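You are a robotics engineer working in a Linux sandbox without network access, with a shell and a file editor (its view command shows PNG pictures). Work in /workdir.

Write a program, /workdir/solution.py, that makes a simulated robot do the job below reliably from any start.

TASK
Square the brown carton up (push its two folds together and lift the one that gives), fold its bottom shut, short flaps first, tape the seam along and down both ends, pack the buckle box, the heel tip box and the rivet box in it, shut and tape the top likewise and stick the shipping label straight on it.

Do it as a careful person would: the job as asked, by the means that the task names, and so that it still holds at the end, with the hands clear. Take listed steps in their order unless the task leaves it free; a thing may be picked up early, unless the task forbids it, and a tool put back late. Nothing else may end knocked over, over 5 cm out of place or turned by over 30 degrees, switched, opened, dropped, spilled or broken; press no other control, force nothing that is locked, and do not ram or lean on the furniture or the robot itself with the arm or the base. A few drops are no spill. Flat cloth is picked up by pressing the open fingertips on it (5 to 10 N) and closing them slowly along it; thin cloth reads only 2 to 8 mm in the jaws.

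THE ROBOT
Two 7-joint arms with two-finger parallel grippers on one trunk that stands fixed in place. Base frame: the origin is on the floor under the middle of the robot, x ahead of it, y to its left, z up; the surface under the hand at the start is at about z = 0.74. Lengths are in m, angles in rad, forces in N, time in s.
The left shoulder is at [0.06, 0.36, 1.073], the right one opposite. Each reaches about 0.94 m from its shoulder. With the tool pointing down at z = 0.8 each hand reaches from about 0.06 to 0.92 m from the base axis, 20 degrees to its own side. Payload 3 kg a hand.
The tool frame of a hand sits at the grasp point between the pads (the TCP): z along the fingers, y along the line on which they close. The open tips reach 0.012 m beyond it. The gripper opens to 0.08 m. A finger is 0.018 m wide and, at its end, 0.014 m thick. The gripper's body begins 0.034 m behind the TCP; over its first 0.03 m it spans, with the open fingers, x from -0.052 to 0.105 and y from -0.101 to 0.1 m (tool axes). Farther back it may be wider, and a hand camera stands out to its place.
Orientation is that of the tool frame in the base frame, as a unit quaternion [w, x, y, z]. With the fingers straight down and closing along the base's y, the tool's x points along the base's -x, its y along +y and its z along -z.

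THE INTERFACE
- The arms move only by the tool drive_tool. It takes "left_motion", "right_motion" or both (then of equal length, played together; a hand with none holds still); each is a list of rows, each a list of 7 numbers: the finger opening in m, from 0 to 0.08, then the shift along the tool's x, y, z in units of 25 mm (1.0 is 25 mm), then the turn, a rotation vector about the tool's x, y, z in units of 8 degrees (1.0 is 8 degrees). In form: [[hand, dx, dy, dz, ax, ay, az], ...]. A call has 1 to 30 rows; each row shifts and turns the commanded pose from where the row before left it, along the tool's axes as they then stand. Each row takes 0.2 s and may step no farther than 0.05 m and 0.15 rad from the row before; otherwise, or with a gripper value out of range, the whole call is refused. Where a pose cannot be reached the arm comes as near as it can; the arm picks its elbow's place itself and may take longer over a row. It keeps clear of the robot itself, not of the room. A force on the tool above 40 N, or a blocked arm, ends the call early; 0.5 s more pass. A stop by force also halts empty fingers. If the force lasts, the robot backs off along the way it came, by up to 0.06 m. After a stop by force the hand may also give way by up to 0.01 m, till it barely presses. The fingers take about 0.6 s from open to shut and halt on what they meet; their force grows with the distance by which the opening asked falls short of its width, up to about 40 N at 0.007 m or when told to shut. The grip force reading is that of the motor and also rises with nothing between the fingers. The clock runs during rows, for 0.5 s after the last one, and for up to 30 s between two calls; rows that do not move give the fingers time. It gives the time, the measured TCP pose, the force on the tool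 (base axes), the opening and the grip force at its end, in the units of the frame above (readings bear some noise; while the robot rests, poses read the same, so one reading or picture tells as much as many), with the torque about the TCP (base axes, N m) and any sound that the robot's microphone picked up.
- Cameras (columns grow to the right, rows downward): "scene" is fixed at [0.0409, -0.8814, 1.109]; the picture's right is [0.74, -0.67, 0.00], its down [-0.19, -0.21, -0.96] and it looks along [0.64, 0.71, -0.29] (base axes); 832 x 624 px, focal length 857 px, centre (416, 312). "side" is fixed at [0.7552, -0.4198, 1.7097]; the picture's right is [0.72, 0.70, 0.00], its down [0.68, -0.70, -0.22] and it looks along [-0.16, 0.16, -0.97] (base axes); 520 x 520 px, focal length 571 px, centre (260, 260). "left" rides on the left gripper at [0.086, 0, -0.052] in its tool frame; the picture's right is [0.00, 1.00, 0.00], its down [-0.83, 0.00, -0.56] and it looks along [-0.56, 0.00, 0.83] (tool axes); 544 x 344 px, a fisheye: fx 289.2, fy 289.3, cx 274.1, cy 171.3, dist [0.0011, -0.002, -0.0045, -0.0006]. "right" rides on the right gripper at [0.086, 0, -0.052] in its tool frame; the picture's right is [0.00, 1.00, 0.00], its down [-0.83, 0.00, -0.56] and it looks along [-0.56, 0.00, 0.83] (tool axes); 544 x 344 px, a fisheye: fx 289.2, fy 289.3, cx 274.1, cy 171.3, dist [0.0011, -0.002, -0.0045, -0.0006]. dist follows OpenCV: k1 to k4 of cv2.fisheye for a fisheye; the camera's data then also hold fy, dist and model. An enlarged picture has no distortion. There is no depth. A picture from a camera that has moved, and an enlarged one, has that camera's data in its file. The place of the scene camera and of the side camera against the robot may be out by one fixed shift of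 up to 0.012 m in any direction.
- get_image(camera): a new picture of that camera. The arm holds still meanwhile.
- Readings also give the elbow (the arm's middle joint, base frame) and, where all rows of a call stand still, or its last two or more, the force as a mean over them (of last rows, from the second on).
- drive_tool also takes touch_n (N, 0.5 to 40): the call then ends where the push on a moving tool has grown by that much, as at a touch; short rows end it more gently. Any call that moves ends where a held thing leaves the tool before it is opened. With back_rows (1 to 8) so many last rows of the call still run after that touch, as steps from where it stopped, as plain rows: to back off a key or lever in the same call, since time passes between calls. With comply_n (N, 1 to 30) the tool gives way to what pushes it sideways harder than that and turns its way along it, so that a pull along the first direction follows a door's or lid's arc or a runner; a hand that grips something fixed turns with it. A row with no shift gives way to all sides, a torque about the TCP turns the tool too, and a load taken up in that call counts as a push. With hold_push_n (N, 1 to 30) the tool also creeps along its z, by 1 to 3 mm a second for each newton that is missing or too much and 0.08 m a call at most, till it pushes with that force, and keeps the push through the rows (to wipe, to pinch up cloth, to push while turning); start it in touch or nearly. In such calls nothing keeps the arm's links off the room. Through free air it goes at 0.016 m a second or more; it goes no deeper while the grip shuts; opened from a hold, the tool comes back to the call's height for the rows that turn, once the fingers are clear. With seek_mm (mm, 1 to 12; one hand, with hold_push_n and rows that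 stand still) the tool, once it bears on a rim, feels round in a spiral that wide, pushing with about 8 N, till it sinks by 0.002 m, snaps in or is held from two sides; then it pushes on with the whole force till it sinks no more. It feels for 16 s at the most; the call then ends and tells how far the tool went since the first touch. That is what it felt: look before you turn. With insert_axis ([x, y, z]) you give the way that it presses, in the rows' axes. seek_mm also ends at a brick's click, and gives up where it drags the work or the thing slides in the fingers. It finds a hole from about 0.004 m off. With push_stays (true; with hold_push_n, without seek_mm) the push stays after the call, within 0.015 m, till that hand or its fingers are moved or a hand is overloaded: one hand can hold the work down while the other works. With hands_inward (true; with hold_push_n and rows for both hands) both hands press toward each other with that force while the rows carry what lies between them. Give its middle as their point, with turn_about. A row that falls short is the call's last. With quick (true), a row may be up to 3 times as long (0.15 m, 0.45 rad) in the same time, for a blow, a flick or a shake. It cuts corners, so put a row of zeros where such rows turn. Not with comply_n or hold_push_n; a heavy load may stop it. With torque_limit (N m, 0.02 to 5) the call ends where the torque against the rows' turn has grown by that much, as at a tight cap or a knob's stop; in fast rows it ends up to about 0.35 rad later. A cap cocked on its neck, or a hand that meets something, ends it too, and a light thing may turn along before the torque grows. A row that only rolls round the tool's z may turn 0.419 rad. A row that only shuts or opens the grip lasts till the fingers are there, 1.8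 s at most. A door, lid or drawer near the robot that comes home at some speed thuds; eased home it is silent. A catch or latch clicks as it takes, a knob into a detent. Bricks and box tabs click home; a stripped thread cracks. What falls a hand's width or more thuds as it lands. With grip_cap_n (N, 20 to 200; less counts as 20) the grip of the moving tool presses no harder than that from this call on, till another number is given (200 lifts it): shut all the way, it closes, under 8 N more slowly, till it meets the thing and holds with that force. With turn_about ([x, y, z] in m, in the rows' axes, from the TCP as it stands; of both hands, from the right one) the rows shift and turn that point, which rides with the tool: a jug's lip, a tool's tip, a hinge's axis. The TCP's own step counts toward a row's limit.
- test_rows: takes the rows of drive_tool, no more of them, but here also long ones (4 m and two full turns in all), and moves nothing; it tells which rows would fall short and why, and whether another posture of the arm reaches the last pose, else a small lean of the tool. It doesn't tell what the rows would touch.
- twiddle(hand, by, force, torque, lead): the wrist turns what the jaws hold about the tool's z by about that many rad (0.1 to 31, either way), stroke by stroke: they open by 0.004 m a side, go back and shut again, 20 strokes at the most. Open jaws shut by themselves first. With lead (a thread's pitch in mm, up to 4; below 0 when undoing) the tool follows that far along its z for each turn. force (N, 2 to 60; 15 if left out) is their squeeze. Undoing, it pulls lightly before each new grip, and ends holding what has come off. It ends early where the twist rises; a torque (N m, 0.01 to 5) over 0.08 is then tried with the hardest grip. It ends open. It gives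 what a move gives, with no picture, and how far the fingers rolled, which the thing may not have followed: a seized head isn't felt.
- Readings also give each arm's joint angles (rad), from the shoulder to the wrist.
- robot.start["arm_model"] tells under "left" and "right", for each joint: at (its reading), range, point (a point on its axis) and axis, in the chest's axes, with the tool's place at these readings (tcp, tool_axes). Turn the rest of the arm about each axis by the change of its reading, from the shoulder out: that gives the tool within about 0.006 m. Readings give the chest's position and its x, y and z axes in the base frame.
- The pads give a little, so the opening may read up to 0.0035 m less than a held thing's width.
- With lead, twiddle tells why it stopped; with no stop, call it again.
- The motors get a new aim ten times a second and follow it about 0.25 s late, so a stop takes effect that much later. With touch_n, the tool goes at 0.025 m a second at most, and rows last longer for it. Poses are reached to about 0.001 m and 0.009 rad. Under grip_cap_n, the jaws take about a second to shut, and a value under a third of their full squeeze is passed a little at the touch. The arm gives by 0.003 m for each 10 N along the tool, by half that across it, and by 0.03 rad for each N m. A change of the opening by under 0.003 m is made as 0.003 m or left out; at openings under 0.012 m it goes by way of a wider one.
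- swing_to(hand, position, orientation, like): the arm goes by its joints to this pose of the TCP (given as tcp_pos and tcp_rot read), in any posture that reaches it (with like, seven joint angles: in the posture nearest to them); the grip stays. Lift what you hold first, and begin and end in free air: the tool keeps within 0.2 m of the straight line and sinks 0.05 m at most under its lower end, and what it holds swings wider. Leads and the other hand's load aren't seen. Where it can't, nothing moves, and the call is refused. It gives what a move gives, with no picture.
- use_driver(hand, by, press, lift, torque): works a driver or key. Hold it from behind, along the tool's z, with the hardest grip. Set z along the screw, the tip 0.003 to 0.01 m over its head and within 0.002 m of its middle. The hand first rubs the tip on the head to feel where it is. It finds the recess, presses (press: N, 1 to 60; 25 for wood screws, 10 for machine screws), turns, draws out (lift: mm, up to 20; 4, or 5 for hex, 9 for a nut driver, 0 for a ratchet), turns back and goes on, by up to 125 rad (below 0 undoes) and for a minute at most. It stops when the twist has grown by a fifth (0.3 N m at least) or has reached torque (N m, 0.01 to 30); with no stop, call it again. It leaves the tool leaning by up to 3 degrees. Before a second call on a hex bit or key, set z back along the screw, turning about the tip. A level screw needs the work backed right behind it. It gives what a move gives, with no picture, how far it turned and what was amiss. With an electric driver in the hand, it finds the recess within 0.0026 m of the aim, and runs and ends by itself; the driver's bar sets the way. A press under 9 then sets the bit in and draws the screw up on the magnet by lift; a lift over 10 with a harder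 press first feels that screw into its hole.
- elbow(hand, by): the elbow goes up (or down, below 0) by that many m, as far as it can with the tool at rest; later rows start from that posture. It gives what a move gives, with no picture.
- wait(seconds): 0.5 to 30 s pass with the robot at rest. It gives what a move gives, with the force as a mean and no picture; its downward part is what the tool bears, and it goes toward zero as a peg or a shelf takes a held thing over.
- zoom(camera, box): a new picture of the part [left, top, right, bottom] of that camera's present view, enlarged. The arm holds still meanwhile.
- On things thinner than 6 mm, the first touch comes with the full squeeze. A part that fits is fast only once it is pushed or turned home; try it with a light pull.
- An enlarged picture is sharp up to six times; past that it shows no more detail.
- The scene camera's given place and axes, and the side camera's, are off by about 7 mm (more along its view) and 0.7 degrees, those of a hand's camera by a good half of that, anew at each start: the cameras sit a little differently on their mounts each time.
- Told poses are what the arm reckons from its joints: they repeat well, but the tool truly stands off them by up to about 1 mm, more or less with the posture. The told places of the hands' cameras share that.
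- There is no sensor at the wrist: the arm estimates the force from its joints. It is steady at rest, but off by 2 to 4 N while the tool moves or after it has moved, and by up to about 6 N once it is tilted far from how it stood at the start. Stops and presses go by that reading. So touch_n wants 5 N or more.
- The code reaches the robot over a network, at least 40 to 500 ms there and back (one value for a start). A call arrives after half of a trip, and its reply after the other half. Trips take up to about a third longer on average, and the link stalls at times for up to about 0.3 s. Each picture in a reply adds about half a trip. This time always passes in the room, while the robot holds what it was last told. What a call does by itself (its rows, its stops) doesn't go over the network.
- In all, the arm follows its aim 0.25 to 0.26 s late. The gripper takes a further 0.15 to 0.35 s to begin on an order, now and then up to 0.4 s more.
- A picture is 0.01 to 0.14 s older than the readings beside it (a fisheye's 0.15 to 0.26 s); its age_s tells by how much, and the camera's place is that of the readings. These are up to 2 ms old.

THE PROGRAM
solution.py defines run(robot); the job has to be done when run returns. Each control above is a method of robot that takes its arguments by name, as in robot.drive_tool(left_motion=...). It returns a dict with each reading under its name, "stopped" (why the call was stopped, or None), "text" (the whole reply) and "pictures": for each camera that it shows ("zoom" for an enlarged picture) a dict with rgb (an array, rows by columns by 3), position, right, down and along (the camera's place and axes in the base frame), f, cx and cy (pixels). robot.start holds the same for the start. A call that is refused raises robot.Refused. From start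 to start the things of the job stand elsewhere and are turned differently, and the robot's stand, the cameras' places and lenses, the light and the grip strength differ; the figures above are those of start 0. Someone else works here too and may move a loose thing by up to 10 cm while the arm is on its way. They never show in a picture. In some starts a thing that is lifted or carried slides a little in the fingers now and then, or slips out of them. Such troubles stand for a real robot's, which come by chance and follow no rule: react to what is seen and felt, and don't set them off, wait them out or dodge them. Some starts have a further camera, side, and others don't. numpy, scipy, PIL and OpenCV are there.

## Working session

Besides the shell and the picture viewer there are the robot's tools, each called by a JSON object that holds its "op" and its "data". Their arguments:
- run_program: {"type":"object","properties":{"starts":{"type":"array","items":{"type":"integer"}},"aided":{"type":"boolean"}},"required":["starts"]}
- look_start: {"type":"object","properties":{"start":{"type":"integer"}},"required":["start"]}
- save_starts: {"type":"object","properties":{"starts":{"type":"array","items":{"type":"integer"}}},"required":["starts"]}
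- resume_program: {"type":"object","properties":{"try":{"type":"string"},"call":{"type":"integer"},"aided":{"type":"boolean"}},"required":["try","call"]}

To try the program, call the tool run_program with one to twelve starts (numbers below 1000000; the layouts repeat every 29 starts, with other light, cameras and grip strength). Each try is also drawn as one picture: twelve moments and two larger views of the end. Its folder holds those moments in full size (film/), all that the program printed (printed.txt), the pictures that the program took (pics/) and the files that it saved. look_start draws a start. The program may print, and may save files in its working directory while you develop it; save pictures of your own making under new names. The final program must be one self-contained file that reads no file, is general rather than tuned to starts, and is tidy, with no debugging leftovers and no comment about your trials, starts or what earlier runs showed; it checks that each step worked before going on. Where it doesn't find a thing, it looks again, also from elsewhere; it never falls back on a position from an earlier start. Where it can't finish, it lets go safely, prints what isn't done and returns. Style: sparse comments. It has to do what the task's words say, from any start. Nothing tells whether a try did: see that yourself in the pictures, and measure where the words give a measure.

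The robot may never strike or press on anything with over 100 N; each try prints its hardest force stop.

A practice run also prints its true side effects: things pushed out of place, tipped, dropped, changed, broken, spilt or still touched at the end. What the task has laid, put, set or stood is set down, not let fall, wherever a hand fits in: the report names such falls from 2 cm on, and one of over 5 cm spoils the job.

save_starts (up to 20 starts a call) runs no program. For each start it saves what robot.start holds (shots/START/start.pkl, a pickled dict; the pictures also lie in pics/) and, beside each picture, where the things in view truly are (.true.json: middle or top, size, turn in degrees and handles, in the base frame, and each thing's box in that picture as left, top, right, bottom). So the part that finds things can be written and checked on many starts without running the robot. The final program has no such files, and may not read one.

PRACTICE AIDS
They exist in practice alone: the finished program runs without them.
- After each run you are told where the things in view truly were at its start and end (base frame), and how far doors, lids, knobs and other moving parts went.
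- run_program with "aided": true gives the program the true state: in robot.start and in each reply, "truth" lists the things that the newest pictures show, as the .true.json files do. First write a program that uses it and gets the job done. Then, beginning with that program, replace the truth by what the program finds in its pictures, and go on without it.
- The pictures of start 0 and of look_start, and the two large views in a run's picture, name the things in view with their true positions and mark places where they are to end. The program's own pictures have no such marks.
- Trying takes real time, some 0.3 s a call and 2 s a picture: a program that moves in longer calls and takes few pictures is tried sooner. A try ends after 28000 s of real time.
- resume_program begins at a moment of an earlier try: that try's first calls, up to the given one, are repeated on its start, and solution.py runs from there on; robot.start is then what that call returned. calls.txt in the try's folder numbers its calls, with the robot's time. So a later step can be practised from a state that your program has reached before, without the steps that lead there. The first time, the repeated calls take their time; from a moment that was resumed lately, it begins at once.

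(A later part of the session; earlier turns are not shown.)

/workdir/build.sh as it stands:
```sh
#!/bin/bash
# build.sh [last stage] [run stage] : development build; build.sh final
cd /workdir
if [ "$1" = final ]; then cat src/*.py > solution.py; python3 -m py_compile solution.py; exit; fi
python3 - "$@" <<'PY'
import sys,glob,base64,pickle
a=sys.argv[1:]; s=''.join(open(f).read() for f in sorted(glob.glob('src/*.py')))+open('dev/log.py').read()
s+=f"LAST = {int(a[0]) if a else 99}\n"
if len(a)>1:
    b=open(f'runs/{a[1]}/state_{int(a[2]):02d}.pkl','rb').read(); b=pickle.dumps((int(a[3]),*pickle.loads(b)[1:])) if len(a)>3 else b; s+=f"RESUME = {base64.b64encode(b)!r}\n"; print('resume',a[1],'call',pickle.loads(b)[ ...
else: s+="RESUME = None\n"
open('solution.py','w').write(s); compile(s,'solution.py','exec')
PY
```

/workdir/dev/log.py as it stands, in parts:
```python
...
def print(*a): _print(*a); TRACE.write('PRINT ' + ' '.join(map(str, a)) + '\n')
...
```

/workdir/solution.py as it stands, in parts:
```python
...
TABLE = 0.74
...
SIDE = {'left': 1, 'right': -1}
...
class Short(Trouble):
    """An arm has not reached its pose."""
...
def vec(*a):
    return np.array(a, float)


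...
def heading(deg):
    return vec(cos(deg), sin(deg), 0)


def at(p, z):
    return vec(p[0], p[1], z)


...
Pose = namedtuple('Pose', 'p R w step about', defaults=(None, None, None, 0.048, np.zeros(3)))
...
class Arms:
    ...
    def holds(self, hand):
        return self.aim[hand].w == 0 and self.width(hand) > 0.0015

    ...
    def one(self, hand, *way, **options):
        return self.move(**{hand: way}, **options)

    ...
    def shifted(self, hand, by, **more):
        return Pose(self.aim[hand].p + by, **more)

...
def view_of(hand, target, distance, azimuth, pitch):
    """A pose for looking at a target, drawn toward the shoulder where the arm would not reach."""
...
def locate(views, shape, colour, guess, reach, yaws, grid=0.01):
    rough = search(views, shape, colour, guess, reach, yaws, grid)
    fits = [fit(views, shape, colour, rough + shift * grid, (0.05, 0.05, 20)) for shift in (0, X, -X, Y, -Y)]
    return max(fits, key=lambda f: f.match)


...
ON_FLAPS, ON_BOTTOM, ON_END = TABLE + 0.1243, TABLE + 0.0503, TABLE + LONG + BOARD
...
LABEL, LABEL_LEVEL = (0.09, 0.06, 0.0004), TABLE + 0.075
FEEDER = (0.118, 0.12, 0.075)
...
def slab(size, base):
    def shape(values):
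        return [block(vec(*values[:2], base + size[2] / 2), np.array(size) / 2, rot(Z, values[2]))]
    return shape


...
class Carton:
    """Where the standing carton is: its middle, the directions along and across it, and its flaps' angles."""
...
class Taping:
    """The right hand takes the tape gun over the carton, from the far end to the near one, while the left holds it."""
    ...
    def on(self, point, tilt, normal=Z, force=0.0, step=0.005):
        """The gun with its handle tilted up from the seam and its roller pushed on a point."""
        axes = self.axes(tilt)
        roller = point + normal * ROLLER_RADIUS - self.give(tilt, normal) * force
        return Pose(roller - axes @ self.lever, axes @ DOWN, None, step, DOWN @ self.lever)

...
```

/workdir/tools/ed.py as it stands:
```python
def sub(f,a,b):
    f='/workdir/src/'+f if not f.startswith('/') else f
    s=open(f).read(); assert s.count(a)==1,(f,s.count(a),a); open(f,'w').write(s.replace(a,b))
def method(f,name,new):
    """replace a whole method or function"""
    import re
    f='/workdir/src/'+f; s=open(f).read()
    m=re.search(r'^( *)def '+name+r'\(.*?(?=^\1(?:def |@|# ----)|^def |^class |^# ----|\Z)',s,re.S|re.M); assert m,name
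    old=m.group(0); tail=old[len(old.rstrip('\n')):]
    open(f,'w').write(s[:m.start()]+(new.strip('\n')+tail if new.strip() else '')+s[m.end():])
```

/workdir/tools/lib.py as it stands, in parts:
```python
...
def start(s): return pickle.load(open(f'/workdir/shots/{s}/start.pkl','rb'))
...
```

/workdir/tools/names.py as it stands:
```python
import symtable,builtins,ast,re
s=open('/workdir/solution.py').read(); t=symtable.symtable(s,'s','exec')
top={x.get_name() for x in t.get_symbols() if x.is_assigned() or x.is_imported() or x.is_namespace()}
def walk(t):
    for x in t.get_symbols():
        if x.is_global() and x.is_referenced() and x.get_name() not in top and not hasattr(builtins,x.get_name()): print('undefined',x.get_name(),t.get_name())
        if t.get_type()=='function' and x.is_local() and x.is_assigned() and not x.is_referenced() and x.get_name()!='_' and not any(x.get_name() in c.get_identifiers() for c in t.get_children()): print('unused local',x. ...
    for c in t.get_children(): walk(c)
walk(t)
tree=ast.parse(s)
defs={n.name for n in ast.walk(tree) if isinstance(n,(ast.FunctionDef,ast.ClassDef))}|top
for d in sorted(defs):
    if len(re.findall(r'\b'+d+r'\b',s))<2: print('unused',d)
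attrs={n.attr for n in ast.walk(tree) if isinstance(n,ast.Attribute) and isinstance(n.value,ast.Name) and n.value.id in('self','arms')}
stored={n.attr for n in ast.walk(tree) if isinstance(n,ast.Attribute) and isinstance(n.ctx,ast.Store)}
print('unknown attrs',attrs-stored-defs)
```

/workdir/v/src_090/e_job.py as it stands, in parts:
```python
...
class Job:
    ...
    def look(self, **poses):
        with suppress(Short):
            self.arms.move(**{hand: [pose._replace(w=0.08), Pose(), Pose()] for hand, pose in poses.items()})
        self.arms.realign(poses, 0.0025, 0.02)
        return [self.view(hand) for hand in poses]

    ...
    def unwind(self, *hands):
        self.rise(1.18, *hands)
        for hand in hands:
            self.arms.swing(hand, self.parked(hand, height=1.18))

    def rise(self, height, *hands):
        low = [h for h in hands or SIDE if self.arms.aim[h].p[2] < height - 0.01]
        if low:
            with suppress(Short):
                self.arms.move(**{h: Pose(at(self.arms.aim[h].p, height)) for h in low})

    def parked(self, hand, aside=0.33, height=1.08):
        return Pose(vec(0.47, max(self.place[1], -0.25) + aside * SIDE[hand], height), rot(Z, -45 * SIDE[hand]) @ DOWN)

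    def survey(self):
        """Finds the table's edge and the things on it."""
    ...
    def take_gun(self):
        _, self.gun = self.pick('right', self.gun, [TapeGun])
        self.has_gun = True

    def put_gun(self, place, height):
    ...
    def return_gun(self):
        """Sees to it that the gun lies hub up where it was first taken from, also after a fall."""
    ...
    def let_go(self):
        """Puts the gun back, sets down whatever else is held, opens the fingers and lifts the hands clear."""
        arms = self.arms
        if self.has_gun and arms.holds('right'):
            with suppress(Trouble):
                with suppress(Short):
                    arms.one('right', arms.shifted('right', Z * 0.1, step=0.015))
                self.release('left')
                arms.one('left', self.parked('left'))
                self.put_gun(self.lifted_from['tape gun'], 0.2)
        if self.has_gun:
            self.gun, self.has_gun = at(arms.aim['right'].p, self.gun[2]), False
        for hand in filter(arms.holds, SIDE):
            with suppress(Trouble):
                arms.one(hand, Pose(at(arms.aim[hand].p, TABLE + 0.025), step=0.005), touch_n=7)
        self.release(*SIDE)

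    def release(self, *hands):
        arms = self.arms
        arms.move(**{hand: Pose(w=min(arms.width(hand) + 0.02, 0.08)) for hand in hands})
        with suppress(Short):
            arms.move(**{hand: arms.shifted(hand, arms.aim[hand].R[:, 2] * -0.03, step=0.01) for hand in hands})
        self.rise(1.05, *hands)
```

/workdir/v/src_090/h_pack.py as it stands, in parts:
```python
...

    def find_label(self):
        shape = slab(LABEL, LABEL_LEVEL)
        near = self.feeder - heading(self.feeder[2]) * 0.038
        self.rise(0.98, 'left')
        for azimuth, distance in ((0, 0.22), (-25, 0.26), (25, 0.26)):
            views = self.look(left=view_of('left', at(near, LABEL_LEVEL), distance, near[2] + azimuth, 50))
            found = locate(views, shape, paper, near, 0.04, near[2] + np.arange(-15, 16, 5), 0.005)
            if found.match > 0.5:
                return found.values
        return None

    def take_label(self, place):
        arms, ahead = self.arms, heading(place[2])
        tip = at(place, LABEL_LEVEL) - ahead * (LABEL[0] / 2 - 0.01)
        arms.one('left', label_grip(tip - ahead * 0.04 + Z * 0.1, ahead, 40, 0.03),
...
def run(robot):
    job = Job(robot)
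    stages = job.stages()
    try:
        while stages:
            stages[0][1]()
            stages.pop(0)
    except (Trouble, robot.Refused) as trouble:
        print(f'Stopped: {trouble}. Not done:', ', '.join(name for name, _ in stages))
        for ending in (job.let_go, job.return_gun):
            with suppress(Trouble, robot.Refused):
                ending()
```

```bash
cd /workdir; cat > /tmp/e.py <<'EOF'
exec(open('/workdir/tools/ed.py').read())
method('h_pack.py','find_label','''    def find_label(self):
        shape = slab(LABEL, LABEL_LEVEL)
        self.rise(0.98, 'left')
        for azimuth, distance in ((0, 0.22), (-25, 0.3), (25, 0.26), (0, 0.26)):
            near = self.feeder - heading(self.feeder[2]) * 0.038
            views = self.look(left=view_of('left', at(near, LABEL_LEVEL), distance, near[2] + azimuth, 50))
            found = locate(views, shape, paper, near, 0.04, near[2] + np.arange(-15, 16, 5), 0.005)
            if found.match > 0.55:
                return found.values
            feeder = locate(views, slab(FEEDER, TABLE), slate, self.feeder, 0.12, range(-45, 46, 10))
            if feeder.match > 0.4:
                self.feeder = feeder.values
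        return None
''')
sub('h_pack.py',"""    except (Trouble, robot.Refused) as trouble:
""","""    except Exception as trouble:
""")
sub('h_pack.py',"""            with suppress(Trouble, robot.Refused):
                ending()""","""            with suppress(Exception):
                ending()""")
sub('e_job.py',"""        if self.has_gun and arms.holds('right'):
            with suppress(Trouble):
                with suppress(Short):
                    arms.one('right', arms.shifted('right', Z * 0.1, step=0.015))
                self.release('left')
                arms.one('left', self.parked('left'))
                self.put_gun(self.lifted_from['tape gun'], 0.2)
""","""        for again in (False, True):
            if self.has_gun and arms.holds('right'):
                with suppress(Trouble):
                    with suppress(Short):
                        arms.one('right', arms.shifted('right', Z * 0.1, step=0.015))
                    self.release('left')
                    arms.one('left', self.parked('left'))
                    if again:
                        self.unwind('right')
                    self.put_gun(self.lifted_from['tape gun'], 0.2)
""")
EOF
python3 /tmp/e.py; diff -r v/src_090 src | grep -c '^[<>]'; sed -n '/def find_label/,/def take_label/p' src/h_pack.py | tail -4; ./build.sh final; cat > dev/e93.py <<'EOF'


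def run(robot):
    robot.start.setdefault('arm_model', {h: {'range': [[-2.862, 2.862], [-1.728, 1.728], [-2.862, 2.862], [0.105, 3.037], [-2.862, 2.862], [-0.576, 3.124], [-3.648, 2.077]]} for h in SIDE})
    job = Job(robot); arms = job.arms; job.survey(); true = job.feeder.copy()
    print('feeder', np.round(true, 3)); arms.one('right', job.parked('right'))
    for off in ((0, 0, 0), (0.09, 0, 10), (0, -0.1, -20), (-0.07, 0.07, 0), (0.03, 0.04, 0)):
        job.feeder = true + off; f = job.find_label()
        print(off, None if f is None else np.round(f, 4), np.round(job.feeder, 3))
    arms.one('left', job.parked('left')); job.take_gun()
    t = Taping(arms, Carton(vec(0.58, -0.17, 11, 90, 90, 90, 90, 90), ON_FLAPS))
    arms.one('right', Pose(at(arms.aim['right'].p, 0.96), step=0.02), t.on(vec(0.6, -0.35, 0.95), 60, step=0.025), t.on(vec(0.47, -0.19, 0.93), 8, -X, step=0.02))
    put = job.put_gun
    def once(*a):
        job.put_gun = put; raise Short('test')
    job.put_gun = once
    job.let_go(); print('has gun', job.has_gun, job.lifted_from); job.return_gun(); print(job.gun)
EOF
cat dev/e93.py >> solution.py
```

```text
38
                self.feeder = feeder.values
        return None

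    def take_label(self, place):
```

{"op": "resume_program", "data": {"try": "091_start134", "call": 1}}

```text
start 134: the program ran to its end; ended at 101 s after 62 calls; force stops 0; side effects: none; picture: runs/093_start134/film.png
truly, at the start (base frame, m): brown carton middle [0.51, -0.24, 0.742], turned -58.0 degrees; buckle box middle [0.471, 0.044, 0.766], turned 161.0 degrees; brown carton inside top [0.474, -0.263, 0.818], turned -58.0 degrees; heel tip box middle [0.499, 0.127, 0.767], turned 161.0 degrees; rivet box middle [0.526, 0.207, 0.764], turned 161.0 degrees; shipping label middle [0.689, 0.058, 0.815], turned -94.0 degrees; brown carton back bottom flap middle [0.517, -0.413, 0.751], turned to 0.0 degrees (shut 90.0, open 0.0); brown carton right bottom flap middle [0.537, -0.436, 0.744], turned to -0.0 degrees (shut 90.0, open 0.0); brown carton back wall middle [0.59, -0.367, 0.751], turned to 178.0 degrees (shut 90.0, open 0.0); brown carton right wall middle [0.606, -0.392, 0.744], turned to 2.0 degrees (shut 90.0, open 0.0); order board middle [0.508, 0.121, 0.744], turned 71.0 degrees; brown carton back top flap middle [0.663, -0.32, 0.751], turned to 0.0 degrees (shut 90.0, open 0.0); brown carton right top flap middle [0.676, -0.348, 0.744], turned to -0.0 degrees (shut 90.0, open 0.0); red tape gun middle [0.563, -0.617, 0.769], turned -10.0 degrees; label feeder middle [0.726, 0.056, 0.777], turned -94.0 degrees; brown carton front bottom flap middle [0.437, -0.286, 0.742], turned to 0.0 degrees (shut 90.0, open 0.0)
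truly, at the end (base frame, m): brown carton middle [0.51, -0.24, 0.742], turned -58.0 degrees; buckle box middle [0.471, 0.044, 0.766], turned 161.0 degrees; brown carton inside top [0.474, -0.263, 0.818], turned -58.0 degrees; heel tip box middle [0.499, 0.127, 0.767], turned 161.0 degrees; rivet box middle [0.526, 0.207, 0.764], turned 161.0 degrees; shipping label middle [0.689, 0.058, 0.815], turned -94.0 degrees; red tape gun middle [0.561, -0.613, 0.769], turned -10.0 degrees; order board middle [0.508, 0.121, 0.744], turned 71.0 degrees; brown carton right bottom flap middle [0.537, -0.436, 0.744], turned to -0.0 degrees (shut 90.0, open 0.0); folded blue t-shirt middle [0.704, 0.538, 0.777], turned -89.0 degrees; brown carton back bottom flap middle [0.517, -0.413, 0.751], turned to 0.0 degrees (shut 90.0, open 0.0)
truly, parts that move: brown carton back bottom flap turns from 90 (shut) to 0 (open) degrees: 0 at the start, 0 to 0 on the way, 0 at the end; brown carton right bottom flap turns from 90 (shut) to 0 (open) degrees: -0 at the start, -0 to -0 on the way, -0 at the end; brown carton back wall turns from 90 (shut) to 0 (open) degrees: 178 at the start, 178 to 178 on the way, 178 at the end; brown carton right wall turns from 90 (shut) to 0 (open) degrees: 2 at the start, 2 to 2 on the way, 2 at the end; brown carton back top flap turns from 90 (shut) to 0 (open) degrees: 0 at the start, 0 to 0 on the way, 0 at the end; brown carton right top flap turns from 90 (shut) to 0 (open) degrees: -0 at the start, -0 to -0 on the way, -0 at the end; brown carton front bottom flap turns from 90 (shut) to 0 (open) degrees: 0 at the start, 0 to 0 on the way, 0 at the end; brown carton left bottom flap turns from 90 (shut) to 0 (open) degrees: 0 at the start, 0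 to 0 on the way, 0 at the end
feeder [ 0.736  0.057 -3.836]
(0, 0, 0) [ 0.6883  0.0594 -3.6523] [ 0.736  0.057 -3.836]
(0.09, 0, 10) [ 0.689   0.0588 -3.9412] [ 0.725  0.057 -3.75 ]
(0, -0.1, -20) [ 0.6891  0.0584 -4.1827] [ 0.726  0.057 -3.766]
(-0.07, 0.07, 0) [ 0.6887  0.059  -4.0478] [ 0.729  0.057 -4.   ]
(0.03, 0.04, 0) [ 0.6899  0.0589 -3.708 ] [ 0.766  0.097 -3.836]
has gun False {'tape gun': array([ 0.56278654, -0.61415066, -9.78127144])}
[ 0.56435819 -0.60888214 -9.01354519]
```

```bash
cd /workdir; ./build.sh final; python3 tools/names.py 2>&1 | tail -5; awk 'length>120' solution.py; cp solution.py v/solution_094.py; head -30 solution.py; grep -n "#" solution.py | grep -v -- "----" | cut -c1-140
```

```text
unused local points slits
unused local v slits
unused local target calibrate_eyes
unused local box release_pose
unknown attrs set()
"""Sets up a flat carton, tapes its bottom, packs three boxes, tapes its top and labels it."""
from collections import namedtuple
from contextlib import suppress

import cv2
import numpy as np
from scipy.optimize import least_squares
from scipy.spatial.transform import Rotation

X, Y, Z = np.eye(3)
DOWN = np.diag([-1.0, 1.0, -1.0])
TABLE = 0.74
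SHOULDER = {'left': np.array([0.06, 0.36, 1.073]), 'right': np.array([0.06, -0.36, 1.073])}
SIDE = {'left': 1, 'right': -1}
USUAL = {'left': [0.6, 0.0, 0.1, 1.9, 0.0, 1.2, -0.1], 'right': [-0.1, 0.0, -0.1, 2.2, 0.0, 1.0, 0.1]}
LENS = np.array([0.086, 0.0, -0.052])
LENS_TILT = 34.0
TIP = 0.012
HAND_RIM = np.array([[x, y * side, -0.06] for x, y in ((0.113, 0.015), (0.021, 0.102), (-0.021, 0.102), (-0.053, 0.016))
                     for side in (-1, 1)])
REACH = 0.7


class Trouble(Exception):
    """A step did not come out as it should."""


class Short(Trouble):
    """An arm has not reached its pose."""

557:CREEP = 0.00045  # how far the handle works out of the jaws for each degree that it is wrung
```

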